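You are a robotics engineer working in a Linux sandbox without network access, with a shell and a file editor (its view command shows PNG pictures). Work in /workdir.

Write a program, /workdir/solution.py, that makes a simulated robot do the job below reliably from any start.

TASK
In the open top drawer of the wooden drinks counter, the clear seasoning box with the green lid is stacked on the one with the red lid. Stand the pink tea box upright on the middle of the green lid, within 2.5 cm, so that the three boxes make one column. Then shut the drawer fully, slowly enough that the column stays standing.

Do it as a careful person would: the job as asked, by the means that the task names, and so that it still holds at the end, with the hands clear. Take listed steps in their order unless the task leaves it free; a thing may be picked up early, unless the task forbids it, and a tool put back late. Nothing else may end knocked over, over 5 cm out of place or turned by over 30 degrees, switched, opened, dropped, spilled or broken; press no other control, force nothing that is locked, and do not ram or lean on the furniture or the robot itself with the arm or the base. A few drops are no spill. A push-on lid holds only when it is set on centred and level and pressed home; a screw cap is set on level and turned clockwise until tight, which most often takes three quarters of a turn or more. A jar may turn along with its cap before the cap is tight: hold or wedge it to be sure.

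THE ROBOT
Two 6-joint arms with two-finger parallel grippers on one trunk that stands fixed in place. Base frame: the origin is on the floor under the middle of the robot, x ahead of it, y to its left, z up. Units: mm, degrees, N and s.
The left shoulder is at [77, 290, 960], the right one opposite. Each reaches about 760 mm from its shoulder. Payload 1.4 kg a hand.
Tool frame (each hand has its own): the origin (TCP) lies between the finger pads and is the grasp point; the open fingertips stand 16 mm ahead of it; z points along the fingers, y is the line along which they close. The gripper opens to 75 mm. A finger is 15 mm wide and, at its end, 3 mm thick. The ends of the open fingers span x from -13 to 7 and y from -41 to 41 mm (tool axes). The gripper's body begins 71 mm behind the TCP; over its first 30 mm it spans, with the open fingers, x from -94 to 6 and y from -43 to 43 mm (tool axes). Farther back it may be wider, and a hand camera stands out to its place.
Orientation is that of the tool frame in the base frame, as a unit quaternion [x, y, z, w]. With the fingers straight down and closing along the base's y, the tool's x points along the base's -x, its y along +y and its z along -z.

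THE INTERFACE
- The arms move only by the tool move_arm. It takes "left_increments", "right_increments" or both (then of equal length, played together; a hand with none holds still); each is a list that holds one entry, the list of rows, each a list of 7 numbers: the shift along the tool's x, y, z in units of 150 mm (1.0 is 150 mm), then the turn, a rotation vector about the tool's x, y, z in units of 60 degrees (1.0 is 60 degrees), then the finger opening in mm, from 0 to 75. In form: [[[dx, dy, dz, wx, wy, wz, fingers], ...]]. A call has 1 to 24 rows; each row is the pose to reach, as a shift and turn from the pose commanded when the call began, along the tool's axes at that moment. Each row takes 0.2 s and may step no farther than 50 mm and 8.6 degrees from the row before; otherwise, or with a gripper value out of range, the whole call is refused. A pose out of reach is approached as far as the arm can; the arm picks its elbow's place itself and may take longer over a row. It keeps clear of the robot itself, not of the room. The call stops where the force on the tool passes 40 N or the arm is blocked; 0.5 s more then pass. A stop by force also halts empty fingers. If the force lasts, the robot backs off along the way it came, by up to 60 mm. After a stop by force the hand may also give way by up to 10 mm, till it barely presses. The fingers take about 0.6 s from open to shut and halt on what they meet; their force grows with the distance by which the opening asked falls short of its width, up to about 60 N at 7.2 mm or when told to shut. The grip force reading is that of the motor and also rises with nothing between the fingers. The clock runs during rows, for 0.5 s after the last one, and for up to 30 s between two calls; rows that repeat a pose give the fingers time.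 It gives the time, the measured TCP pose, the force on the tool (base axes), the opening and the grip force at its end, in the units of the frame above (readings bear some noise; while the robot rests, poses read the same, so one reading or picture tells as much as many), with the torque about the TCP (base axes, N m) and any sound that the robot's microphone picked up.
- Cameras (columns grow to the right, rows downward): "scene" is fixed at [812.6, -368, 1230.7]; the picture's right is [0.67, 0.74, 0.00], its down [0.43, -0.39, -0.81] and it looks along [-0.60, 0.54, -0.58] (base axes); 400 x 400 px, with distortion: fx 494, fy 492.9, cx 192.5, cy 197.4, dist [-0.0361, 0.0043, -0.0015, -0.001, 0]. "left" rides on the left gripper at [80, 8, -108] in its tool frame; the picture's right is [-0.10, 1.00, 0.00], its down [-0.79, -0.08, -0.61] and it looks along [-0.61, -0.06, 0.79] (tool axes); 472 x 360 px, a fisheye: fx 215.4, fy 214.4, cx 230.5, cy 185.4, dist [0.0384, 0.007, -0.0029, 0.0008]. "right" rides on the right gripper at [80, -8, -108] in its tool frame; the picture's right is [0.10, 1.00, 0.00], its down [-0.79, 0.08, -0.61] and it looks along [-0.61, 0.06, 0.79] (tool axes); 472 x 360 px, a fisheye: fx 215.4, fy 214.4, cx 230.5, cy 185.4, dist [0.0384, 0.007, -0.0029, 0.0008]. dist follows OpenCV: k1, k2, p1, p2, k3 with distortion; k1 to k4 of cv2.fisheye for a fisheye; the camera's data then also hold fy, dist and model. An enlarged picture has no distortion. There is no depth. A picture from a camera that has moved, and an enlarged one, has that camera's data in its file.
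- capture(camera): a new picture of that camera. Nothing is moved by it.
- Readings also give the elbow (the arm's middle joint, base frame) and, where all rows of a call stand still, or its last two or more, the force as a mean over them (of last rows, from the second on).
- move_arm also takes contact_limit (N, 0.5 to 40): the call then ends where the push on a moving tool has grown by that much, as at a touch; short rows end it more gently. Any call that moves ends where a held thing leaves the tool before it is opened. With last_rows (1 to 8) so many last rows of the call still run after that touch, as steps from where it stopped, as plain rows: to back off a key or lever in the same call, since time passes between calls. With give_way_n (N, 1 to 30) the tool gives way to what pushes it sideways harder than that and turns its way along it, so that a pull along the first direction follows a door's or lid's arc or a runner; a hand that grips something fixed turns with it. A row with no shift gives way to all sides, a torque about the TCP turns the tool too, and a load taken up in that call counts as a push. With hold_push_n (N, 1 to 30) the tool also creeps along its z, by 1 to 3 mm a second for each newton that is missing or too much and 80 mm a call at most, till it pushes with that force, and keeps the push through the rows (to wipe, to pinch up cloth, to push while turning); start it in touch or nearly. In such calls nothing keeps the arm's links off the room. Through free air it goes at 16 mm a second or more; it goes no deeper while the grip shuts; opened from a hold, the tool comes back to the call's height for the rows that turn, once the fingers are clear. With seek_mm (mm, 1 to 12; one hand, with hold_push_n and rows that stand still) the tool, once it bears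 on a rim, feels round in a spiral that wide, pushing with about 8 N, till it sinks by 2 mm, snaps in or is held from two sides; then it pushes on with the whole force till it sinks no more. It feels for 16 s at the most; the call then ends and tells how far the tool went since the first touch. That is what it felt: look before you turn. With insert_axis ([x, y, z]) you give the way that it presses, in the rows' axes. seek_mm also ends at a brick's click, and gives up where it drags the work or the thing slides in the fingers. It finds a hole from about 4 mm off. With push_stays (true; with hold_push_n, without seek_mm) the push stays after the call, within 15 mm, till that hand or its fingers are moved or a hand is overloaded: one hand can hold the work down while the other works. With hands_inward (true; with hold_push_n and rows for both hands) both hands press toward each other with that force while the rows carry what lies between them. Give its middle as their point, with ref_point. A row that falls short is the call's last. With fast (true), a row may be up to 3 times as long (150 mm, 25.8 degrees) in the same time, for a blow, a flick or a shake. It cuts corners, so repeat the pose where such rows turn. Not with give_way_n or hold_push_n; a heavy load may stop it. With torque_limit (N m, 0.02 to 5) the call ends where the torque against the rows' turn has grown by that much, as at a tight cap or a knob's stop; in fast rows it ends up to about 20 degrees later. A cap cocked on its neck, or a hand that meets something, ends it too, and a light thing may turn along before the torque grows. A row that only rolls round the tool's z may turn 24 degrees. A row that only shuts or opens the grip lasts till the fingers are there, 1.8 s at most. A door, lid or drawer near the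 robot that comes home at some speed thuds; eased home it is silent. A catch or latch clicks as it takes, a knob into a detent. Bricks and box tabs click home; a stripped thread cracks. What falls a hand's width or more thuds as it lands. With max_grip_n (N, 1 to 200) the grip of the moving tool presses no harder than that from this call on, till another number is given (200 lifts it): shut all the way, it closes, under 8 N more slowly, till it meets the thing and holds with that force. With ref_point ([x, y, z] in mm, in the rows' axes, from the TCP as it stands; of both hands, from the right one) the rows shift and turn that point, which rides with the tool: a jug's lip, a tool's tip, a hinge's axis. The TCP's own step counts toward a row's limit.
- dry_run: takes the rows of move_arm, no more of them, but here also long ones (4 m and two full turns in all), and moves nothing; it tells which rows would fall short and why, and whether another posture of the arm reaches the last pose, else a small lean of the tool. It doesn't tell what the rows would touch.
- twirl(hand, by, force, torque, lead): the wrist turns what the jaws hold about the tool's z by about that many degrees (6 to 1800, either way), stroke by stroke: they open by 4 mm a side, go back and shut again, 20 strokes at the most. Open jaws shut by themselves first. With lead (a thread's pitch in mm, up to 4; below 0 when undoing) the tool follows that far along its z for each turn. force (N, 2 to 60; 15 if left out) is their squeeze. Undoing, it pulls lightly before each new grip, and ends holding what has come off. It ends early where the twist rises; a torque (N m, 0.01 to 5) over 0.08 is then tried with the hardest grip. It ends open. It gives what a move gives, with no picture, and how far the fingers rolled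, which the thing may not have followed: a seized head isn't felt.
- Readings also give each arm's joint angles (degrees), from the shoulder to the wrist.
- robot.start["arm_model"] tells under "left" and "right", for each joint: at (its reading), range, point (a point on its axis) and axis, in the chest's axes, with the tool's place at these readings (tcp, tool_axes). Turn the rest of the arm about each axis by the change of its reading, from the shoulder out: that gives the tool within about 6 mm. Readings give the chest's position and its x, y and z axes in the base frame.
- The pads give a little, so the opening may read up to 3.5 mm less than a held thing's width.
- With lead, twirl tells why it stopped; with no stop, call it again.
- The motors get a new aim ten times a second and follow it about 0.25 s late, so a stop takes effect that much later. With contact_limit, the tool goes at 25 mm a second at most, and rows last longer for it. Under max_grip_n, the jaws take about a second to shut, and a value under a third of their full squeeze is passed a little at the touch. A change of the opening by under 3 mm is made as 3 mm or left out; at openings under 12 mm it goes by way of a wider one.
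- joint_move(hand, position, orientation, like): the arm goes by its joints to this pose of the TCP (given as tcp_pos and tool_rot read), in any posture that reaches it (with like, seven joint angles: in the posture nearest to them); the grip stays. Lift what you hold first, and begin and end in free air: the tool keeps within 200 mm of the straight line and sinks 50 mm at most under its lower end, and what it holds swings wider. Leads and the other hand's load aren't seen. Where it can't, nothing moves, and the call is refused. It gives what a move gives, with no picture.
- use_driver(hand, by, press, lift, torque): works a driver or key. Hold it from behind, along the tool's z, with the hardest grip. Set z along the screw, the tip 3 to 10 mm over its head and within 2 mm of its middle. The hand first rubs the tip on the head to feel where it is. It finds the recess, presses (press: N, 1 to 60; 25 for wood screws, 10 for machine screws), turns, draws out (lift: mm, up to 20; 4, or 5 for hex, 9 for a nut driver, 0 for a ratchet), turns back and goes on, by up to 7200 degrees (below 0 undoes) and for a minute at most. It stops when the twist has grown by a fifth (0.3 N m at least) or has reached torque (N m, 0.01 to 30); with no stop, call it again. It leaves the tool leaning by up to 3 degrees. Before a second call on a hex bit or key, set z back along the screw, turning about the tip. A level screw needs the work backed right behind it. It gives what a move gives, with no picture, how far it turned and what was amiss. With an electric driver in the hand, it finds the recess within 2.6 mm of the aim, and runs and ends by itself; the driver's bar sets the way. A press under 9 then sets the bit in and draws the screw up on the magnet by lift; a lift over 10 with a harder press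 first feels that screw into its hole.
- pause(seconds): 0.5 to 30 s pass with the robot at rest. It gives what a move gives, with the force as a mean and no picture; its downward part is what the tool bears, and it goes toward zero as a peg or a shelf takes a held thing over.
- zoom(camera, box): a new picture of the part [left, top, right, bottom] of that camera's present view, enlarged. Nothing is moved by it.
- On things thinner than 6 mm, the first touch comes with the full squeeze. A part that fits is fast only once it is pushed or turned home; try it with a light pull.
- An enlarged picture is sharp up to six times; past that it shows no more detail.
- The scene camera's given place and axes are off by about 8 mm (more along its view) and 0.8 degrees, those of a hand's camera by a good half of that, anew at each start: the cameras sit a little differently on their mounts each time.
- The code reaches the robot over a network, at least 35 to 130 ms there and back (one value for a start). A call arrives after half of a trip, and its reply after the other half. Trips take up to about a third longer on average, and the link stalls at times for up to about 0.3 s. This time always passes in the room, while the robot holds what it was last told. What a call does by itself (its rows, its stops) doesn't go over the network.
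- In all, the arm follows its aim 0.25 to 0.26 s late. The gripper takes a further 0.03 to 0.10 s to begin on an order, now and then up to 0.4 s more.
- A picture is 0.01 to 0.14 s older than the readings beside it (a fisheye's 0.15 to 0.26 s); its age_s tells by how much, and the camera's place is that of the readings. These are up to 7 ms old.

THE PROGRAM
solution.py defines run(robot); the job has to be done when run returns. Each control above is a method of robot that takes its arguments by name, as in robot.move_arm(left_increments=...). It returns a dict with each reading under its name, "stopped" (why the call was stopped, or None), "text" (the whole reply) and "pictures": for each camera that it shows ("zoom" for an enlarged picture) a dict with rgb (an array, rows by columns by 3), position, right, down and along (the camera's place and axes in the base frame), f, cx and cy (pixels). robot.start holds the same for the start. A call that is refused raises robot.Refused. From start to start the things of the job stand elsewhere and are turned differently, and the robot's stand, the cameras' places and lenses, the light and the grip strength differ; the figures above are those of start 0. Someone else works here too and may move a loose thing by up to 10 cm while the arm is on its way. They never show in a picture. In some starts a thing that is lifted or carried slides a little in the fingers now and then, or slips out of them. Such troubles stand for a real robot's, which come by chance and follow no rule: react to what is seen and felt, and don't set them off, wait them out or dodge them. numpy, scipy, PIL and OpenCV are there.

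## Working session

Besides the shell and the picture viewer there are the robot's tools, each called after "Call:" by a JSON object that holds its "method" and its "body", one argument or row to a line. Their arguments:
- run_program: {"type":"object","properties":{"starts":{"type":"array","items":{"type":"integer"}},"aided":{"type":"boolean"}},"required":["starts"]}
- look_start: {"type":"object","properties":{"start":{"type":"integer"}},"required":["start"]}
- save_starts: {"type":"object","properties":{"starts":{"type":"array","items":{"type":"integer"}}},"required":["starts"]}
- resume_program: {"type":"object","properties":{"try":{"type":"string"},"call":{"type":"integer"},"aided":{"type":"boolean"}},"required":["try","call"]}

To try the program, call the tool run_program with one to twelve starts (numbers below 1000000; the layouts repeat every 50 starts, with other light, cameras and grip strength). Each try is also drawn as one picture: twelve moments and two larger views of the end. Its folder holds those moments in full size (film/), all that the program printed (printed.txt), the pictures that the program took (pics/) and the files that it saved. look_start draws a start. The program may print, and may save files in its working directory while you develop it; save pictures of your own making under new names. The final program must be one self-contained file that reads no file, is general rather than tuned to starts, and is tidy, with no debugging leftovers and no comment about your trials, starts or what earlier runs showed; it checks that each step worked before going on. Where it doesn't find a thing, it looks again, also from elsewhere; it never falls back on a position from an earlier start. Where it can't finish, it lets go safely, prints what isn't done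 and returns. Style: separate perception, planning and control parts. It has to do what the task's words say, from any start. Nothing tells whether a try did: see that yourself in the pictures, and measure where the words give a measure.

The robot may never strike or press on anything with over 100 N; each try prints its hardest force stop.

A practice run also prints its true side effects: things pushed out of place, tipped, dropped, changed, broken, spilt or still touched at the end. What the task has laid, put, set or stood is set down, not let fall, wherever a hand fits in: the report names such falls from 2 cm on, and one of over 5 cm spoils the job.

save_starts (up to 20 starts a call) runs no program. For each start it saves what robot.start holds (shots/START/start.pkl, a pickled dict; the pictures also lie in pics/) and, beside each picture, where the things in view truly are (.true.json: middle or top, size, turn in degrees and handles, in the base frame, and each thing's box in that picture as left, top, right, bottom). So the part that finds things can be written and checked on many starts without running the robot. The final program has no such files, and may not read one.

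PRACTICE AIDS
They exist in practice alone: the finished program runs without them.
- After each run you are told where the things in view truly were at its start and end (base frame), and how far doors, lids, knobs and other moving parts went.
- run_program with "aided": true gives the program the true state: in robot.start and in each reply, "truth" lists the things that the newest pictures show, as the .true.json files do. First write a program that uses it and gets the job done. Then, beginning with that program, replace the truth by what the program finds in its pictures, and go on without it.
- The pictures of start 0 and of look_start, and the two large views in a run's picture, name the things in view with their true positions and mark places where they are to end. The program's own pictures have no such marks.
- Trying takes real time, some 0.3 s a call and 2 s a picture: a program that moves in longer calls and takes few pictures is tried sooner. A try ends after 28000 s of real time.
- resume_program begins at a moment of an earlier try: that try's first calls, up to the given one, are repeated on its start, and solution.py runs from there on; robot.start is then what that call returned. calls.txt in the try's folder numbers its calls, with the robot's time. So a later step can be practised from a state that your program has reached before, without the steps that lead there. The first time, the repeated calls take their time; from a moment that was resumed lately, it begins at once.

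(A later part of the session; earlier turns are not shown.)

View /workdir/m.png

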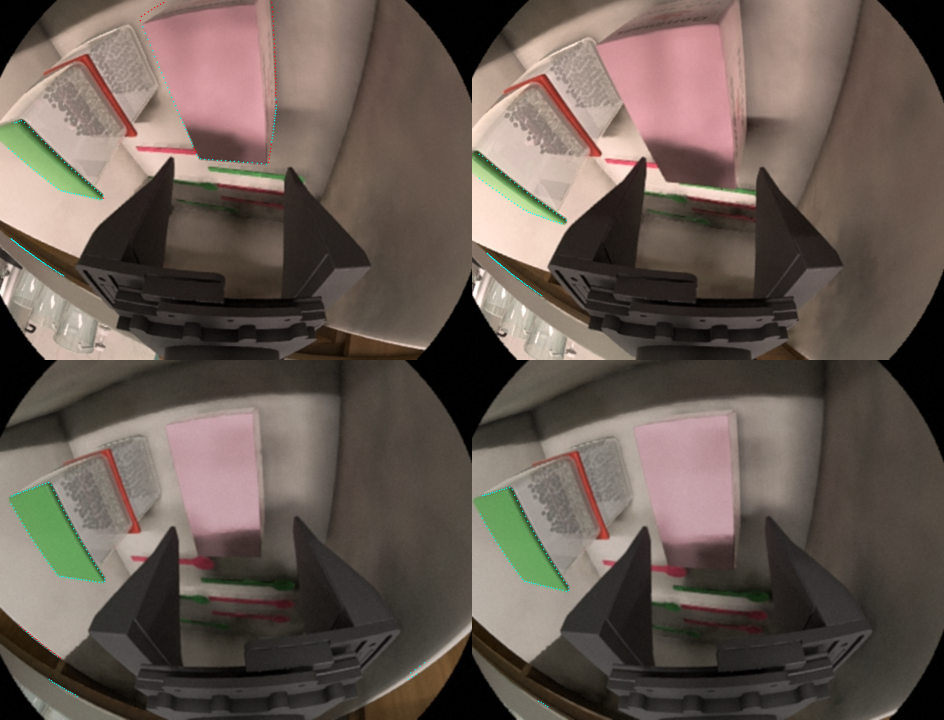

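```bash
cd /workdir; ls; wc -l src/*; cat mk.sh dev.sh; cat g5.py
```

```text
b1.py
b2.py
brief.sh
cal.py
cam.py
cov.py
cov2.py
cov3.py
cov4.py
cov_out.txt
d1.py
d2.py
d3.py
d4.py
d5.py
d6.pkl
d6.py
d7.py
d8.py
d9.py
dbg.py
dev.sh
dev2.py
dev3.py
dev4.py
dev5.py
dev6.py
devhooks.py
devlib.py
e1.py
e2.py
e3.py
e4.py
e5.py
e6.py
exp1.py
exp2.py
f1.py
final_v1.py
final_v2.py
g1.py
g2.py
g3.py
g4.py
g5.py
g5_new.txt
g5_old.txt
g6.py
h_new.pkl
h_old.pkl
held.pkl
hm.py
kin.py
lag.py
m.png
mk.sh
mont.py
ov.py
p1.py
p2.py
p3.py
pics
q1.py
q2.py
q3.py
q4.py
q5.py
q6.py
q7.py
q8.py
q9.py
runs
shots
show.sh
sol.py
sol_old.py
sol_v2.py
solution.py
src
src_v3
st.py
start0
sum.sh
t1.py
t2.py
t3.py
t5.py
t6.py
t7.py
t8.py
truth.py
v
   84 src/a2_arm.py
  175 src/a_model.py
  274 src/b_perception.py
  271 src/c_find.py
  409 src/d_plan.py
  126 src/e_control.py
  374 src/f_job.py
 1713 total
cat src/a_model.py src/a2_arm.py src/b_perception.py src/c_find.py $(ls src/[d-z]_*.py 2>/dev/null) > sol.py
sh mk.sh; cat sol.py devhooks.py dev2.py > solution.py; python -c "import solution"
import sys,time,importlib,numpy as np
from multiprocessing import Pool
S=importlib.import_module(sys.argv[1]);globals().update({k:v for k,v in vars(S).items() if not k.startswith('__')})
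STANDS={'A':(585,26),'B':(514,26),'C':(550,62),'D':(514,97),'E':(479,62),'F':(443,97),'G':(479,132)}
def one(c):
    st,u,v,yaw,seed=c;rng=np.random.default_rng(seed)
    L=Layout(np.array([STANDS[st][0]-134.,STANDS[st][1]-133.,45.]),300.,np.array([132.7,-75.4,0]),np.array([u,v,yaw],float))
    E={h:rng.normal(size=6)*(4,4,4,1.3,1.8,1.8) for h in('right','left')};hand='right';changed=False;spots=None;s=''
    for it in range(16):
        errs={hand:E[hand],**E}
        if spots is None or (sys.argv[1]!='sol_v2' and abs(wrap(L.tea[2]-y0,180))>6): spots=good_spots(L,errs);y0=L.tea[2]
        p=(changed and plan_step(L,{hand:E[hand]},spots,[])) or plan_step(L,errs,spots,[])
        if p is None: s+=' NONE';break
        changed=p.hand!=hand
        if changed: hand=p.hand;s+='>';continue
        if p.shift is None: s+=' %s%.1f'%(p.hand[0].upper(),p.merit);break
        r=transform(p.tool,fingertip(p.tool));d=p.shift@turn(0,0,L.tea[2])
        L=replace(L,tea=L.tea+p.shift+rng.normal(size=3)*(2,2,1.8)+(0,0,.007*np.cross(r,d)[2]));s+=p.hand[0]
    else: s+=' LOOP'
    return '%s %-16s %-24s end %s'%(st,(u,v,yaw),s,L.tea.round().astype(int))
if __name__=='__main__':
    C=[(st,*p,i) for st in sys.argv[2] for i,p in enumerate(eval(sys.argv[3]))]
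    for o in Pool(2).imap(one,C):print(o,flush=True)
```

```bash
cd /workdir; cat src/a_model* src/a2_arm* src/b_perception*
```

```text
"""Stand the pink tea box on the green-lidded seasoning box, then ease the drawer shut.

Parts: models (sizes of the things and of the hand), perception (edge fits of those
models to pictures), planning (reach and clearance), control (moves) and the job.

Lengths are in mm, angles in degrees, poses are 4 x 4 matrices. The drawer frame has its
origin on the floor under the middle of the open drawer's front face, u (x) the way that
the drawer shuts, v (y) to its left and z up.
"""
import copy
import itertools
from dataclasses import dataclass, field, replace

import cv2
import numpy as np
from scipy.spatial.transform import Rotation


class Trouble(Exception):
    """A step of the job could not be done."""


class Setback(Trouble):
    """A step went wrong in a way that a fresh look and a new plan may mend."""


class Stop(Setback):
    """The robot broke a move off."""


# ======================================================================================
# Models
# ======================================================================================

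TEA_SIZE = (130.0, 65.0, 75.0)    # length, width and height when it stands upright
TEA_WEIGHT = 1.9                  # in N
FLOOR_FRICTION = 0.45             # of the tea box in the drawer
LID_SIZE = (93.0, 70.5, 3.0)
LID_TOP = 714.5
FLOOR = 574.0                     # of the drawer
PANEL_THICK, PANEL_HALF, PANEL_FOOT, PANEL_TOP = 13.5, 181.0, 563.0, 791.0
INNER_HALF, WALL_THICK, WALL_TOP, DRAWER_DEPTH = 169.3, 5.7, 773.5, 440.0
INNER_FRONT = PANEL_THICK + WALL_THICK
WORKTOP_UNDER, WORKTOP_TOP, OVERHANG = 808.0, 840.0, 20.5

OPEN = 75.0                       # gap of the open fingers
TIP = 16.0                        # fingertips ahead of the TCP
# Outline of the open finger on the tool's +y side, as the hand's camera sees it.
FINGER_OUTER = ((6, 41.3, 12), (6, 43.4, 0), (6, 45.9, -12), (6, 53.5, -30), (6, 60.6, -47), (6, 62.5, -58))
FINGER_INNER = ((4, 37.8, 15), (-6.5, 37.5, 12), (-23.4, 38, -7), (-50, 40.7, -30))


def pose(position=(0, 0, 0), axes=None):
    matrix = np.eye(4)
    matrix[:3, 3] = position
    if axes is not None:
        matrix[:3, :3] = axes
    return matrix


def turn(*vector):
    """Rotation matrix of a rotation vector."""
    return cv2.Rodrigues(np.radians(np.array(vector, float)))[0]


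def turn_vector(axes):
    return Rotation.from_matrix(axes).as_rotvec(degrees=True)


def level_pose(x, y, yaw, z=0.0):
    return pose((x, y, z), turn(0, 0, yaw))


def inverse(matrix):
    return pose(-matrix[:3, 3] @ matrix[:3, :3], matrix[:3, :3].T)


def transform(matrix, points):
    return np.asarray(points, float) @ matrix[:3, :3].T + matrix[:3, 3]


def nudged(poses, change):
    """The poses shifted by change[:3] and turned about their own origins by change[3:]."""
    result = poses.copy()
    result[..., :3, 3] += change[:3]
    result[..., :3, :3] = turn(*change[3:]) @ poses[..., :3, :3]
    return result


def grid(*choices):
    """All combinations of these choices, one in each row."""
    return np.array(list(itertools.product(*choices)), float)


def wrap(angle, period=360.0):
    return (angle + period / 2) % period - period / 2


@dataclass
class Block:
    """A cuboid: the pose of its middle and its half sizes."""
    pose: np.ndarray
    half: np.ndarray

    @staticmethod
    def spanning(xs, ys, zs):
        ends = np.array([xs, ys, zs], float)
        return Block(pose(ends.mean(1)), np.abs(ends[:, 1] - ends[:, 0]) / 2)

    def moved(self, matrix):
        return Block(matrix @ self.pose, self.half)

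    def corners(self):
        return transform(self.pose, grid((-1, 1), (-1, 1), (-1, 1)) * self.half)

    def distance(self, points):
        """Signed distance of points from the surface."""
        beyond = np.abs((points - self.pose[:3, 3]) @ self.pose[:3, :3]) - self.half
        return np.linalg.norm(np.maximum(beyond, 0), axis=-1) + np.minimum(beyond.max(-1), 0)

    def entry(self, rays):
        """Multiple of each ray from the origin at which it enters the block, or inf."""
        eye = -self.pose[:3, 3] @ self.pose[:3, :3]
        slope = 1 / (rays @ self.pose[:3, :3] + 1e-12)
        low, high = (-self.half - eye) * slope, (self.half - eye) * slope
        enter, leave = np.minimum(low, high).max(-1), np.maximum(low, high).min(-1)
        return np.where((enter < leave) & (enter > 0), enter, np.inf)


@dataclass
class Layout:
    """What is known of the drawer and of the things in it."""
    drawer: np.ndarray                # x, y, yaw of the drawer frame in the base frame
    opening: float                    # how far the drawer stands out
    lid: np.ndarray = None            # u, v, yaw of the green lid
    tea: np.ndarray = None            # u, v, yaw of the tea box, if it rests somewhere
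    tea_size: tuple = TEA_SIZE        # its length, width and height as it lies
    tea_foot: float = FLOOR

    @property
    def frame(self):
        return level_pose(*self.drawer)

    @property
    def tea_on_lid(self):
        return self.tea is not None and self.tea_foot == LID_TOP

    @property
    def tea_skew(self):
        return wrap(self.tea[2], 180)

    def pushed_in(self, distance):
        return replace(self, drawer=self.drawer + distance * self.frame[:3, 0], opening=self.opening - distance)

    def blocks(self):
        """All known bodies by name, in the drawer frame."""
        outer, edge = INNER_HALF + WALL_THICK, self.opening - OVERHANG
        sides, heights = (PANEL_THICK, DRAWER_DEPTH), (PANEL_FOOT, WALL_TOP)
        blocks = {
            "panel": Block.spanning((0, PANEL_THICK), (-PANEL_HALF, PANEL_HALF), (PANEL_FOOT, PANEL_TOP)),
            "front": Block.spanning((PANEL_THICK, INNER_FRONT), (-outer, outer), heights),
            "left wall": Block.spanning(sides, (INNER_HALF, outer), heights),
            "right wall": Block.spanning(sides, (-outer, -INNER_HALF), heights),
            "floor": Block.spanning(sides, (-outer, outer), (PANEL_FOOT, FLOOR)),
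            "worktop": Block.spanning((edge, edge + 500), (-450, 450), (WORKTOP_UNDER, WORKTOP_TOP)),
        }
        if self.lid is not None:
            half, under = np.array(LID_SIZE) / 2, LID_TOP - LID_SIZE[2]
            blocks["lid"] = Block(level_pose(*self.lid, under + half[2]), half)
            blocks["stack"] = Block(level_pose(*self.lid, (under + FLOOR) / 2),
                                    np.array([half[0], half[1], (under - FLOOR) / 2]))
        if self.tea is not None:
            half = np.array(self.tea_size) / 2
            blocks["tea"] = Block(level_pose(*self.tea, self.tea_foot + half[2]), half)
        return blocks


SHOULDERS = {"left": (60.0, 300.0, 960.0), "right": (60.0, -300.0, 960.0)}
JOINT_RANGES = np.array([(-148, 173), (-88, 118), (2, 175), (-88, 88), (2, 178), (-118, 118)], float)
SHOULDER_LINK, UPPER_ARM, FOREARM, FOREARM_BEND, WRIST_LINK = 20.0, 264.0, 252.2, 13.76, 74.0
STIFFNESS = np.array((1400, 1400, 1400, 175, 175, 175))        # of the joints, in N mm per degree
FRICTION_LAG = np.array((0.25, 0.65, 0.4, 0.25, 0.2, 0.2))      # by which the moving joints trail their command
WRIST, HAND_CAMERA = np.array((-44.0, 0.0, -166.2)), np.array((84.0, 0.0, -113.0))      # in the tool frame
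BEAM = Block.spanning((-130, 130), (-420, 420), (820, 890))     # of the robot, in the base frame
TRUNK = Block.spanning((-110, 110), (-110, 110), (0, 1500))
CAMERA_GUARD = 56.0                                             # that the robot keeps between that camera and the beam
# Sections (z, least x, outer y) through the open finger; x ends at 7 and y begins at OPEN / 2.
FINGER_SECTIONS = ((16, -8, 41), (8, -13, 42), (0, -18, 43.5), (-12, -30, 46), (-22, -42, 50), (-32, -56, 54.5),
                   (-45, -96, 61), (-58, -96, 62.5), (-72, -96, 62.5), (-86, -96, 62.5))


class Posture:
    """Where the joints of an arm lie for tool poses in the base frame, and by what margin it can take them."""

    def __init__(self, hand, tools):
        side, shoulder = (1 if hand == "left" else -1), np.array(SHOULDERS[hand])
        x, y, z, self.tcp = (tools[..., :3, column] for column in range(4))
        wrist = self.tcp + tools[..., :3, :3] @ WRIST
        swing = np.arctan2((wrist - shoulder)[..., 1], (wrist - shoulder)[..., 0])
        out = np.stack([np.cos(swing), np.sin(swing), 0 * swing], -1)
        up = np.broadcast_to((0.0, 0.0, 1.0), out.shape)
        across = np.cross(up, out)

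        def dot(a, b):
            return (a * b).sum(-1)

        def slanted(angle):
            return np.sin(angle)[..., None] * out + np.cos(angle)[..., None] * up

        pitch = np.arctan2(-dot(z, out), -z[..., 2])
        motor = slanted(pitch + np.pi / 2)
        knuckle, root = wrist + WRIST_LINK * slanted(pitch), shoulder + SHOULDER_LINK * out
        span = np.linalg.norm(knuckle - root, axis=-1)
        lift = np.arctan2(dot(knuckle - root, out), (knuckle - root)[..., 2]) - np.arccos(
            np.clip((UPPER_ARM ** 2 + span ** 2 - FOREARM ** 2) / (2 * UPPER_ARM * span), -1, 1))
        bend = np.radians(180 + FOREARM_BEND) - np.arccos(
            np.clip((UPPER_ARM ** 2 + FOREARM ** 2 - span ** 2) / (2 * UPPER_ARM * FOREARM), -1, 1))
        joints = np.degrees(np.stack([
            -side * swing, lift, bend, pitch + np.pi - lift - bend,
            np.pi / 2 + side * np.arcsin(np.clip(dot(z, across), -1, 1)),
            side * np.arctan2(-dot(y, motor), -dot(x, motor))], -1))
        self.margin = np.min([np.minimum(joints - JOINT_RANGES[:, 0], JOINT_RANGES[:, 1] - joints).min(-1),
                              (UPPER_ARM + FOREARM - span) / 2,
                              (BEAM.distance(self.tcp + tools[..., :3, :3] @ HAND_CAMERA) - CAMERA_GUARD) / 2], 0)
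        self.pivots = (root - SHOULDER_LINK * out, root, root + UPPER_ARM * slanted(lift), knuckle, wrist, wrist)
        self.axes = (up, across, across, across, motor, z)

    def balls(self):
        """Middles and radii of balls that cover the forearm and the wrist."""
        (elbow, knuckle, wrist), motor = self.pivots[2:5], self.axes[4]
        balls = [(wrist + reach * motor, 38.0) for reach in (0, 35, 66)]
        balls += [((knuckle + wrist) / 2 + 50 * motor, 30.0)]
        balls += [(knuckle + part * (elbow - knuckle), 42.0) for part in np.linspace(0, 1, 7)]
        return np.stack([middle for middle, _ in balls], -2), np.array([radius for _, radius in balls])

    def overshoot(self, way, force, point):
        """The motion by which the command has to pass the tool as it moves this way and pushes at a point."""
        pivots, axes = np.array(self.pivots), np.array(self.axes)
        per_joint = np.c_[np.radians(np.cross(axes, self.tcp - pivots)), axes].T
        torques = (np.cross(point - pivots, force) * axes).sum(1)
        turning = np.linalg.lstsq(per_joint, way, rcond=None)[0] / max(np.linalg.norm(way), 1e-6)
        motion = np.eye(4)
        for pivot, axis, angle in zip(pivots, axes, torques / STIFFNESS + FRICTION_LAG * np.tanh(30 * turning)):
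            motion = motion @ pose(pivot, turn(*(angle * axis))) @ pose(-pivot)
        return motion


def hand_balls(hand, gap):
    """Middles and radii of balls that cover a hand, in its tool frame."""
    points = []
    for z, back, outer in FINGER_SECTIONS:
        for x in np.linspace(back, 7, 2 + int((7 - back) / 18)):
            points += [(x, side * (y + (gap - OPEN) / 2), z, 0) for y in (OPEN / 2, outer) for side in (-1, 1)]
    points += itertools.product(np.linspace(-94, 6, 6), (-43, 0, 43), (-71, -101), (0,))
    points += [(WRIST[0], 0, z, 34) for z in (-110, -140, -175)]
    aside = 8 if hand == "left" else -8
    points += [(HAND_CAMERA[0], aside, HAND_CAMERA[2], 20)] + [(x, aside, -125, 9) for x in (0, 20, 40, 60)]
    points = np.array(points, float)
    return points[:, :3], points[:, 3]


# ======================================================================================
# Perception
# ======================================================================================

# The colour by which each body stands out, and the least step in it that counts as an edge.
COLOUR_OF = {"panel": "wood", "lid": "green", "tea": "pink", "left wall": "light",
             "right wall": "light", "worktop": "not wood", "fingers": "dark"}
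LEAST_STEP = {"wood": 0.07, "not wood": 0.07, "green": 0.06, "pink": 0.018, "light": 0.05, "dark": 0.07}


class View:
    """A picture with its lens, its colour maps and the part that the hand leaves free."""

    def __init__(self, picture):
        left, _, right = np.linalg.svd(np.array([picture["right"], picture["down"], picture["along"]]).T)
        self.pose = pose(picture["position"], left @ right)
        self.focal = np.array([picture["f"], picture.get("fy", picture["f"])])
        self.middle = np.array([picture["cx"], picture["cy"]])
        self.fisheye = picture.get("model") == "fisheye"
        self.dist = np.array(picture.get("dist", np.zeros(5)), float)
        self.rgb = picture["rgb"]
        red, green, blue = cv2.GaussianBlur(self.rgb.astype(np.float32), (0, 0), 0.8).transpose(2, 0, 1)
        bright = (red + green + blue) / 3 + 12
        self.free = np.zeros(bright.shape, np.uint8)
        self.free[2:-2, 2:-2] = 1
        if self.fisheye:
            rows, columns = np.indices(bright.shape)
            self.free[np.hypot(columns - self.middle[0], rows - self.middle[1]) > 1.05 * self.focal[0]] = 0
        magenta, warm = ((red + blue) / 2 - green) / bright, (red - blue) / bright
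        washed_out = 1.5 * np.clip((red - 235) / 15, 0, 1) * np.maximum(magenta, 0)         # by overexposure
        magenta -= np.median(magenta[self.free > 0])
        warm -= np.percentile(warm[self.free > 0], 35)
        self.magenta = magenta + washed_out
        wood = np.clip(warm, 0, 0.9) * np.clip((0.2 - np.abs(magenta + 0.03)) / 0.08, 0, 1)
        self.maps = {"pink": np.clip(magenta, -0.02, 0.22), "green": np.clip(-magenta, 0.03, 0.8),
                     "wood": wood, "not wood": -wood, "light": np.log(bright), "dark": -np.log(bright)}

    def pixels(self, points):
        """Pixels of points given in the camera's frame."""
        k = self.dist
        if self.fisheye:
            radius = np.hypot(points[..., 0], points[..., 1]) + 1e-9
            angle = np.arctan2(radius, points[..., 2])
            square = angle * angle
            bent = angle * (1 + square * (k[0] + square * (k[1] + square * (k[2] + square * k[3]))))
            flat = points[..., :2] * (bent / radius)[..., None]
        else:
            flat = points[..., :2] / np.maximum(points[..., 2:], 1e-3)
            square = np.minimum((flat * flat).sum(-1, keepdims=True), 2.0)
            flat = flat * (1 + square * (k[0] + square * k[1]) + 2 * (flat @ k[[3, 2]])[..., None]) + square * k[[3, 2]]
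        return flat * self.focal + self.middle

    def rays(self, pixels):
        """Directions in the camera's frame of these pixels."""
        flat = (np.asarray(pixels, float) - self.middle) / self.focal
        guess = flat.copy()
        for _ in range(5):
            radius = np.linalg.norm(guess, axis=-1, keepdims=True) + 1e-9
            rays = np.concatenate([guess, radius / np.tan(radius) if self.fisheye else radius ** 0], -1)
            guess += flat - (self.pixels(rays) - self.middle) / self.focal
        return rays

    @staticmethod
    def sample(image, pixels):
        places = np.clip(pixels, -9, 2000).astype(np.float32).reshape(pixels.shape[0], -1, 2)
        return cv2.remap(image, places, None, cv2.INTER_LINEAR,
                         borderMode=cv2.BORDER_REPLICATE).reshape(pixels.shape[:-1])

    def shows(self, pixels):
        return self.sample(self.free, pixels) > 0

    def share(self, colour):
        """How surely each pixel has the colour of the lid, the tea box or the wood (0 to 1)."""
        if colour == "green":
            return np.clip((-self.magenta - 0.22) / 0.1, 0, 1)
        if colour == "pink":
            return np.clip((self.magenta - 0.055) / 0.04, 0, 1) * (self.magenta < 0.4)
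        return np.clip((self.maps["wood"] - 0.22) / 0.2, 0, 1)

    def mask_hand(self, mount, gap):
        """Mark the fingers and the hand, given the camera's pose in the tool frame."""
        shift = (0, (gap - OPEN) / 2, 0)
        finger = np.vstack([FINGER_INNER[::-1], [(2, 39, TIP + 1)], FINGER_OUTER, [(6, 62, -75), (-60, 30, -75)]])
        finger = finger + shift
        body = [(6, -60, -60), (6, 60, -60), (6, 60, -72), (6, 35, -140), (6, -35, -140), (6, -60, -72)]
        for polygon in (finger, finger * (1, -1, 1), np.array(body, float)):
            self.mask(transform(inverse(mount), polygon))

    def mask(self, polygon):
        """Mark what a polygon, given in the camera's frame, hides."""
        dense = np.linspace(polygon, np.roll(polygon, -1, 0), 6, axis=1).reshape(-1, 3)
        covered = cv2.fillPoly(np.zeros_like(self.free), [self.pixels(dense).round().astype(np.int32)], 1)
        reach = 2 * int(self.focal[0] / 50) + 1
        self.free[cv2.dilate(covered, np.ones((reach, reach), np.uint8)) > 0] = 0

    def mask_block(self, block):
        for face in ((0, 1, 3, 2), (4, 5, 7, 6), (0, 1, 5, 4), (2, 3, 7, 6), (0, 2, 6, 4), (1, 3, 7, 5)):
            self.mask(block.corners()[list(face)])


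def block_edges(name, block):
    """Edges of a block to look for: (start, end, a point on their inner side), in its own frame."""
    eye, half = inverse(block.pose)[:3, 3], block.half
    if name.endswith("wall"):
        if eye[2] < half[2] + 25:
            return []
        return [(half * (-1, side, 1), half * (0.3, side, 1), half * (0, 0, 1)) for side in (-1, 1)]
    if name == "worktop":
        return [(half * (-1, -1, -1), half * (-1, 1, -1), half * (-1, 0, 1))]
    edges = []
    for along in range(3):
        first, second = (along + 1) % 3, (along + 2) % 3
        for a, b in itertools.product((-1, 1), repeat=2):
            if (a * eye[first] > half[first]) != (b * eye[second] > half[second]):
                ends = np.zeros((2, 3))
                ends[:, first], ends[:, second], ends[:, along] = a, b, (-1, 1)
                edges.append((*(ends * half), np.zeros(3)))
    if name == "panel" and eye[0] > half[0] and eye[2] > half[2]:
        rim = np.array([half[0], INNER_HALF, half[2] - PANEL_TOP + WALL_TOP])
        edges.append((rim * (1, -1, 1), rim, half * (0, 0, 1)))
    return edges


def finger_edges():
    edges = []
    for side in ((1, 1, 1), (1, -1, 1)):
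        for line, inward in ((FINGER_OUTER, (0, -5, 0)), (FINGER_INNER, (0, 5, 0))):
            line = np.array(line, float)
            edges += [(a * side, b * side, (a + inward) * side) for a, b in zip(line, line[1:])]
        edges.append((np.array((6, 38.3, TIP)) * side, np.array((6, 40.3, TIP)) * side, np.array((6, 39, 0)) * side))
    return edges


class Outline:
    """Points along the visible edges of blocks that are given in the camera's frame."""

    def __init__(self, view, blocks):
        self.view = view
        self.points, pixels, normals, weights, names = {}, [], [], [], []
        for name, block in blocks.items():
            if name not in COLOUR_OF:
                continue
            edges = finger_edges() if name == "fingers" else block_edges(name, block)
            if not edges:
                continue
            local, step, inner = self._along(edges, 2.0 if name == "fingers" else 4.0)
            points = transform(block.pose, local)
            at = view.pixels(points)
            tangent = view.pixels(transform(block.pose, local + step)) - at
            spacing = np.linalg.norm(tangent, axis=1) + 1e-9
            normal = tangent[:, ::-1] * (1, -1) / spacing[:, None]
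            inward = view.pixels(transform(block.pose, local + 0.02 * inner)) - at
            normal *= -np.sign((inward * normal).sum(1))[:, None]
            seen = (points[:, 2] > 5) & view.shows(at) & (spacing > 0.5)
            for other, obstacle in blocks.items():
                if other not in (name, "fingers"):
                    seen &= obstacle.entry(points) > 1 - 4 / np.linalg.norm(points, axis=1)
            if seen.any():
                self.points[name] = local[seen]
                pixels.append(at[seen])
                normals.append(normal[seen])
                weights.append(np.minimum(spacing[seen] / 8, 1))
                names += [name] * seen.sum()
        self.names = np.array(names)
        if names:
            self.pixels, self.normals, self.weights = np.vstack(pixels), np.vstack(normals), np.hstack(weights)

    @staticmethod
    def _along(edges, spacing):
        points, steps, inner = [], [], []
        for start, end, inside in edges:
            count = max(1, int(np.linalg.norm(end - start) / spacing))
            step = (end - start) / count
            points.append(start + step * (np.arange(count) + 0.5)[:, None])
            steps.append(np.tile(step, (count, 1)))
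            inner.append(inside - points[-1])
        return np.vstack(points), np.vstack(steps), np.vstack(inner)

    def placed(self, blocks):
        return np.vstack([transform(blocks[name].pose, local) for name, local in self.points.items()])

    def contrast(self, inner, outer):
        """Fall of each point's colour from inner to outer pixels, in its least steps."""
        fall = np.zeros(inner.shape[:-1])
        for name in self.points:
            own, colour = self.names == name, COLOUR_OF[name]
            image = self.view.maps[colour]
            fall[own] = (View.sample(image, inner[own]) - View.sample(image, outer[own])) / LEAST_STEP[colour]
        return fall * (self.view.shows(inner) & self.view.shows(outer))

    def search(self, radius):
        """Offset along its normal of the picture's edge at each point; nan where there is none."""
        offsets = np.arange(-radius - 0.5, radius + 0.6, 0.5)
        normal = self.normals[:, None]
        line = self.pixels[:, None] + offsets[:, None] * normal
        aside = normal[..., ::-1] * (1.5, -1.5)
        fall = sum(self.contrast(line + k * aside - normal, line + k * aside + normal) for k in (-1, 0, 1)) / 3
        before, peak, after = fall[:, :-2], fall[:, 1:-1], fall[:, 2:]
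        merit = np.where((peak >= before) & (peak > after) & (peak > 1), peak, 0)
        best = np.argmax(merit * np.exp(-(offsets[1:-1] / radius) ** 2), axis=1)
        rows = np.arange(len(best))
        before, peak, after = before[rows, best], peak[rows, best], after[rows, best]
        fine = 0.25 * (before - after) / np.minimum(before - 2 * peak + after, -1e-9)
        return np.where(merit[rows, best] > 0, offsets[1:-1][best] + fine, np.nan)


@dataclass
class Fit:
    """Fitted values, and for each body the edge length (px) due to be seen and the part that was."""
    values: np.ndarray
    due: dict = field(default_factory=dict)
    found: dict = field(default_factory=dict)

    @property
    def total(self):
        return sum(self.found.values())

    def support(self, name):
        return self.found.get(name, 0.0) / max(self.due.get(name, 0.0), 1.0)

    def confirms(self, name, least=0.6):
        return self.found.get(name, 0.0) > 50 and self.support(name) > least

    def denies(self, name, least=0.6):
        return self.due.get(name, 0.0) > 80 and self.support(name) < least


def fit_edges(view, scene, spread, radii, start=None):
    """Values near zero (by spread) for which the blocks of scene(values) lie on the picture's edges."""
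    spread = np.array(spread, float)
    values = np.zeros(len(spread)) if start is None else np.array(start, float)
    loose = np.flatnonzero(spread)
    for radius in radii:
        blocks = scene(values)
        outline = Outline(view, blocks)
        if not outline.points:
            return Fit(values)
        offsets = outline.search(radius)
        hit = np.isfinite(offsets)
        slopes = np.zeros((len(offsets), len(loose)))
        for column, index in enumerate(loose):
            changed = values + 0.01 * (np.arange(len(values)) == index)
            moved = view.pixels(outline.placed(scene(changed))) - outline.pixels
            slopes[:, column] = (moved * outline.normals).sum(1) / 0.01
        slopes, prior, step = slopes[hit], spread[loose] ** -2, np.zeros(len(loose))
        for scale in np.geomspace(radius, max(0.7, radius / 4), 5):
            weights = outline.weights[hit] / (1 + ((offsets[hit] - slopes @ step) / scale) ** 2) ** 2
            step = np.linalg.solve(slopes.T @ (slopes * weights[:, None]) + np.diag(prior),
                                   slopes.T @ (weights * offsets[hit]) - prior * values[loose])
        values[loose] += step
    fit, outline = Fit(values), Outline(view, scene(values))
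    if outline.points:
        close = np.abs(outline.search(3)) < 2.0
        for name in outline.points:
            lengths = 8 * outline.weights * (outline.names == name)
            fit.due[name], fit.found[name] = lengths.sum(), lengths[close].sum()
    return fit


def find_mount(picture, tool):
    """Pose of a hand's camera in its tool frame, from the outline of the open fingers."""
    view = View(picture)
    given = inverse(tool) @ view.pose

    def scene(values):
        return {"fingers": Block(inverse(nudged(given, values)), np.zeros(3))}

    spread = (3, 3, 3, 0.4, 0.4, 0.4)
    fits = [fit_edges(view, scene, spread, (8, 6, 4, 3, 2), (0, y, z, 0, 0, 0))
            for y, z in ((0, 0), (-4, -3), (4, -3), (-4, 3), (4, 3))]
    best = max(fits, key=lambda fit: fit.support("fingers"))
    return nudged(given, best.values) if best.confirms("fingers") else None
```

```bash
cd /workdir; cat src/c_find.py
```

```text
def seen_from(camera, layout):
    """The layout's blocks in the frame of a camera that stands at this pose in the base frame."""
    into = inverse(camera) @ layout.frame
    return {name: block.moved(into) for name, block in layout.blocks().items()}


def drawer_candidates(view, camera, count=6):
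    """Likely drawer poses: a wooden strip at the panel's height, with the green lid behind it."""
    cell, reach = 4.0, 100
    xs, ys = np.meshgrid(np.arange(-100, 1100, cell), np.arange(-800, 800, cell))

    def plan(colour, height):
        points = transform(inverse(camera), np.stack([xs, ys, np.full(xs.shape, height)], -1))
        pixels = view.pixels(points)
        seen = view.shows(pixels) & (points[..., 2] > 0)
        return (View.sample(view.share(colour), pixels) * seen).astype(np.float32), seen.astype(np.float32)

    wood, seen = plan("wood", PANEL_TOP)
    wood -= 0.5 * seen
    green = cv2.blur(plan("green", LID_TOP)[0], (13, 13))
    green = np.minimum(2 * cv2.dilate(green, np.ones((45, 45), np.uint8)), 1)
    dx, dy = np.meshgrid(*[np.arange(-reach, reach + 1) * cell] * 2)
    found = []
    for yaw in range(-110, 111, 3):
        cos, sin = np.cos(np.radians(yaw)), np.sin(np.radians(yaw))
        u, v = cos * dx + sin * dy, np.abs(cos * dy - sin * dx)
        strip = (u >= 0) & (u <= PANEL_THICK)
        regions = ((1.0, strip & (v < PANEL_HALF)), (-0.3, strip & (v > PANEL_HALF + 8) & (v < PANEL_HALF + 40)),
                   (-0.6, (u > 28) & (u < 50) & (v < INNER_HALF)), (-0.4, (u > 50) & (u < 230) & (v < 130)))
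        kernel = sum(weight * region / region.sum() for weight, region in regions).astype(np.float32)
        score = cv2.filter2D(wood, -1, kernel, borderType=cv2.BORDER_CONSTANT)
        score += 0.5 * np.roll(green, (-round(140 * sin / cell), -round(140 * cos / cell)), (0, 1))
        score[(np.hypot(xs, ys) > 750) | (xs * cos + ys * sin < 50)] = -9
        best = np.unravel_index(score.argmax(), score.shape)
        found.append((score[best], np.array([xs[best], ys[best], yaw], float)))
    chosen = []
    for _, drawer in sorted(found, key=lambda item: -item[0]):
        if all(np.hypot(*(drawer - other)[:2]) > 25 or abs(drawer[2] - other[2]) > 5 for other in chosen):
            chosen.append(drawer)
    return chosen[:count]


def fits_in_drawer(block, slack):
    corners = block.corners()
    return np.abs(corners[:, 1]).max() < INNER_HALF + slack and corners[:, 0].min() > INNER_FRONT - slack


def search_block(view, camera, layout, name, size, foot):
    """The place (u, v, yaw) at which a block of this size best covers the colour of the lid or the tea box, or None."""
    into, half = inverse(camera) @ layout.frame, np.array(size) / 2
    eye = inverse(into)
    share = view.share(COLOUR_OF[name]) * view.free
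    pixels = np.argwhere(view.free[::2, ::2])[:, ::-1] * 2
    rays, votes = view.rays(pixels), 2 * share[pixels[:, 1], pixels[:, 0]] - 1
    others = [block for other, block in seen_from(camera, layout).items()
              if other not in (name, "floor") and not (name == "lid" and other == "stack")]
    hidden_from = np.min([block.entry(rays) for block in others], axis=0)
    downward = rays @ eye[:3, :3].T
    depth = (foot + 1.5 * half[2] - eye[2, 3]) / np.minimum(downward[:, 2], -1e-3)
    spots = eye[:2, 3] + downward[:, :2] * depth[:, None]
    inside = (np.abs(spots[:, 1]) < INNER_HALF + 25) & (np.abs(spots[:, 0] - 200) < 210) & (depth > 0)
    labels = cv2.connectedComponents((share > 0.5).astype(np.uint8))[1][pixels[:, 1], pixels[:, 0]]
    areas = np.bincount(labels[inside & (labels > 0)], minlength=1)
    best = (15, None)
    for label in [label for label in np.argsort(-areas)[:2] if areas[label] > 25]:
        middle = spots[inside & (labels == label)].mean(0)
        near = np.flatnonzero(np.linalg.norm(spots - middle, axis=1) < 170)
        thinning = 1 + len(near) // 1200
        near = near[::thinning]

        def score(place):
            block = Block(level_pose(*place, foot + half[2]), half)
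            if not fits_in_drawer(block, 14):
                return -np.inf
            return thinning * votes[near][block.moved(into).entry(rays[near]) < hidden_from[near]].sum()

        steps = (-36, -18, 0, 18, 36)
        place = max((np.array([*(middle + (du, dv)), yaw]) for du in steps for dv in steps
                     for yaw in range(-90, 90, 15)), key=score)
        for step in (8, 4, 4, 2):
            place = max((place + step * np.array(way) * (1, 1, 0.7)
                         for way in itertools.product((0, -1, 1), repeat=3)), key=score)
        if score(place) > best[0]:
            best = (score(place), place)
    return best[1]


def contrast_after(view, blocks, motions, weights, across):
    """Mean contrast across the outlines of the blocks after each of these motions in the camera's frame."""
    outline = Outline(view, blocks)
    if not outline.points:
        return np.zeros(len(motions))
    moved = view.pixels(np.einsum("kij,nj->nki", motions[:, :3, :3], outline.placed(blocks)) + motions[:, :3, 3])
    step = across * outline.normals[:, None]
    weights = outline.weights * np.array([weights.get(name, 0.0) for name in outline.names])
    return weights @ np.clip(outline.contrast(moved - step, moved + step), -4, 4) / max(weights.sum(), 1e-6)


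def aim_camera(view, camera, layout):
    """The camera's pose turned, by some degrees, so that the drawer's outlines fit roughly."""
    turns = grid(range(-7, 8), range(-7, 8), range(-6, 7, 2))
    motions = np.array([pose(axes=turn(*-vector)) for vector in turns])
    weights = {"lid": 1, "tea": 1, "panel": 1, "left wall": 0.2, "right wall": 0.2, "worktop": 0.2}
    score = contrast_after(view, seen_from(camera, layout), motions, weights, 0.015 * view.focal[0])
    return camera @ pose(axes=turn(*turns[np.argmax(score - 0.002 * (turns ** 2).sum(1))]))


def best_shift(view, camera, layout, shifts, names):
    """Of the shifts (u, v, yaw) in the drawer frame, the one that lays the named bodies best on the picture."""
    into = inverse(camera) @ layout.frame
    motions = into @ np.array([level_pose(*shift) for shift in shifts]) @ inverse(into)
    return shifts[contrast_after(view, seen_from(camera, layout), motions, dict.fromkeys(names, 1), 2.0).argmax()]


def refine(view, camera, layout, camera_spread, drawer_spread=(0, 0, 0), opening_spread=2.0, thing_spread=2.0,
           radii=(8, 6, 4, 3, 2.5)):
    """Camera pose and layout, adjusted within their spreads to the edges in the picture."""
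    def changed(values):
        return nudged(camera, values[:6]), replace(
            layout, drawer=layout.drawer + values[6:9], opening=layout.opening + values[9],
            lid=None if layout.lid is None else layout.lid + values[10:13],
            tea=None if layout.tea is None else layout.tea + values[13:16])

    spread = np.r_[np.repeat(camera_spread, 3), drawer_spread, opening_spread,
                   np.array([1, 1, 0.7]) * thing_spread, np.array([2, 2, 1.5]) * thing_spread]
    fit = fit_edges(view, lambda values: seen_from(*changed(values)), spread, radii)
    return (*changed(fit.values), fit)


def settle(view, camera, layout, spread, thing_spread):
    """Like refine, with a wider search where that fits badly, and with care for the panel's parallel edges."""
    def best(tries):
        return max(tries, key=lambda result: result[2].total)

    aimed, found, fit = result = refine(view, camera, layout, spread, thing_spread=thing_spread)
    if fit.denies("tea") or fit.denies("lid"):
        aimed, found, fit = result = best([result, refine(view, camera, layout, spread, thing_spread=thing_spread,
                                                          radii=(18, 14, 10, 8, 6, 4, 3, 2.5))])
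    if fit.denies("panel", 0.8) and fit.total > 400:
        pivot = layout.frame @ layout.blocks()["lid"].pose
        swung = [pivot @ pose(axes=turn(0, angle, 0)) @ inverse(pivot) @ aimed for angle in (0, -2, 2, -4, 4, -7, 7)]
        aimed = best([refine(view, start, layout, spread, opening_spread=0, thing_spread=0) for start in swung])[0]
        result = refine(view, aimed, layout, spread, thing_spread=0.5)
    return result


def find_lid(view, camera, layout):
    """The layout with the green lid where its colour is, or without a lid."""
    bare = replace(layout, tea=None, lid=None)
    return replace(layout, lid=search_block(view, camera, bare, "lid", LID_SIZE, LID_TOP - LID_SIZE[2]))


def find_tea(view, camera, layout):
    """The layout with the tea box where and how it best fits the picture, or without one."""
    length, width, height = TEA_SIZE
    guesses = [(1, layout)] if layout.tea is not None else []
    for size, foot, likelihood in ((TEA_SIZE, FLOOR, 1), (TEA_SIZE, LID_TOP, 1),
                                   ((length, height, width), FLOOR, 0.85), ((height, width, length), FLOOR, 0.85)):
        place = search_block(view, camera, layout, "tea", size, foot)
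        if place is not None and (foot == FLOOR or np.linalg.norm((place - layout.lid)[:2]) < 60):
            guesses.append((likelihood, replace(layout, tea=place, tea_size=size, tea_foot=foot)))
    best = (0, replace(layout, tea=None))
    for likelihood, guess in guesses:
        _, found, fit = refine(view, camera, guess, (2, 0.5), thing_spread=3)
        merit = likelihood * fit.found.get("tea", 0) * fit.support("tea")
        if fit.confirms("tea", 0.55) and fits_in_drawer(found.blocks()["tea"], 7) and merit > best[0]:
            best = (merit, found)
    return best[1]


def find_drawer(view, camera, spread, hints=()):
    """The layout from one picture and perhaps some hints at the drawer's pose, or None."""
    best = (-np.inf, None, None)
    for drawer in [*hints, *drawer_candidates(view, camera)]:
        layout = Layout(drawer, 300.0)
        for steps in ((range(-27, 28, 3), (0,), range(-6, 7)), ((-2, 0, 2), range(-120, 121, 3), (-1, 0, 1))):
            shift = best_shift(view, camera, layout, list(itertools.product(*steps)),
                               ("panel", "left wall", "right wall")[:1 if len(steps[1]) == 1 else 3])
            layout = Layout(np.r_[transform(layout.frame, (*shift[:2], 0))[:2], layout.drawer[2] + shift[2]], 300.0)
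        layout = find_lid(view, camera, layout)
        if layout.lid is None:
            continue
        aimed, layout, fit = refine(view, camera, layout, spread, (20, 20, 4), 0, 10, (10, 8, 6, 4, 3, 2.5))
        merit = fit.total - 0.3 * sum(fit.due.values())
        walled = fit.confirms("left wall", 0.7) or fit.confirms("right wall", 0.7)
        if walled and fit.confirms("panel") and fit.confirms("lid", 0.75) and merit > best[0]:
            best = (merit, aimed, layout)
    return best[2] and find_tea(view, best[1], find_opening(view, *best[1:]))


def find_opening(view, camera, layout):
    """The layout with the worktop's edge where the picture has it."""
    shifts = [(shift, 0, 0) for shift in sorted(range(-120, 121, 2), key=abs)]
    moved = replace(layout, opening=layout.opening + best_shift(view, camera, layout, shifts, ("worktop",))[0])
    _, moved, fit = refine(view, camera, moved, (0, 0), thing_spread=0)
    return moved if fit.confirms("worktop", 0.15) else layout


def track(view, camera, layout, doubt, afresh):
    """A hand camera's pose and the layout, brought up to date by its picture; or None if that doesn't fit.

    The tea box is searched for if afresh is set, and both it and the lid are if they have left their places.
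    """
    def lid_gone(fit):
        return fit.denies("lid") and not layout.tea_on_lid and camera[2, 3] > LID_TOP + 70

    known = replace(layout, tea=None) if afresh and not layout.tea_on_lid else layout
    if doubt > 20:
        camera = aim_camera(view, camera, known)
    spread = (max(doubt / 2, 4), max(doubt / 15, 1))
    aimed, found, fit = settle(view, camera, known, spread, 2 if afresh else 0.5)
    if known.tea is not None and (fit.denies("tea") or lid_gone(fit)):
        afresh = True
        aimed, found, fit = refine(view, camera, replace(known, tea=None), spread, thing_spread=0.5)
    if lid_gone(fit):
        aimed, bare, _ = refine(view, camera, replace(found, lid=None), spread)
        found = find_tea(view, aimed, replace(bare, lid=layout.lid)) if afresh else bare
        if not found.tea_on_lid:
            aimed, found, fit = refine(view, aimed, find_lid(view, aimed, bare), (4, 1), thing_spread=4)
            if not fit.confirms("lid"):
                return None
    if afresh:
        aimed, found, fit = refine(view, aimed, find_tea(view, aimed, found), (3, 0.7))
    return (aimed, found) if fit.total > max(120, 0.5 * sum(fit.due.values())) else None


def stays_behind(view, camera, layout, shift):
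    """Whether the tea box is seen at its old place rather than shifted by this much along the drawer's floor."""
    fits = [refine(view, camera, replace(layout, tea=layout.tea + (*(part * shift[:2]), 0)), (2, 1), thing_spread=1)[2]
            for part in (0, 1)]
    return fits[0].support("tea") > fits[1].support("tea") + 0.1


def find_held(view, mount, held, panel):
    """The tea box in the tool frame, where it may have slid or swung between the fingers; or None.

    The drawer's front panel, given in the camera's frame, may hide a part of it.
    """
    view = copy.copy(view)
    pixels = np.argwhere(view.free)[:, ::-1]
    near_panel = np.isfinite(Block(panel.pose, panel.half + 12).entry(view.rays(pixels)))
    hidden = np.zeros_like(view.free)
    hidden[view.free > 0] = near_panel & (view.share("wood")[view.free > 0] > 0.3)
    view.free = view.free & ~cv2.dilate(hidden, np.ones((7, 7), np.uint8))
    rows, columns = np.argwhere(view.free[::6, ::6]).T * 6
    rays, spread = view.rays(np.c_[columns, rows]), np.array((8, 1, 8, 0.7, 8, 0.7))

    def covers(box):
        return np.isfinite(box.moved(inverse(mount)).entry(rays))

    view.magenta = view.magenta - np.clip(np.median(view.magenta[rows, columns][~covers(held)]), -0.04, 0)
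    votes = 2 * view.share("pink")[rows, columns] - 1

    def merit(box):
        oddness = np.minimum((difference(box.pose, held.pose) / spread) ** 2, 12).sum()
        return votes[covers(box)].sum() / max(votes[votes > 0].sum(), 200) - 0.005 * oddness

    def fitted(guess):
        def slid(change):
            return Block(nudged(guess.pose, change), held.half)

        fit = fit_edges(view, lambda change: {"tea": slid(change).moved(inverse(mount))}, spread, (12, 8, 6, 4, 3))
        return slid(fit.values), fit

    guesses = [held.moved(pose((x, 0, z), turn(0, swing, 0)))
               for x, z, swing in grid(range(-24, 25, 8), range(-8, 33, 8), range(-104, 105, 8))]
    box, fit = max(map(fitted, [held] + sorted(guesses, key=merit)[-4:]),
                   key=lambda found: merit(found[0]) + 0.2 * found[1].support("tea"))
    return box if fit.confirms("tea", 0.5) and fit.found["tea"] > 200 else None
```

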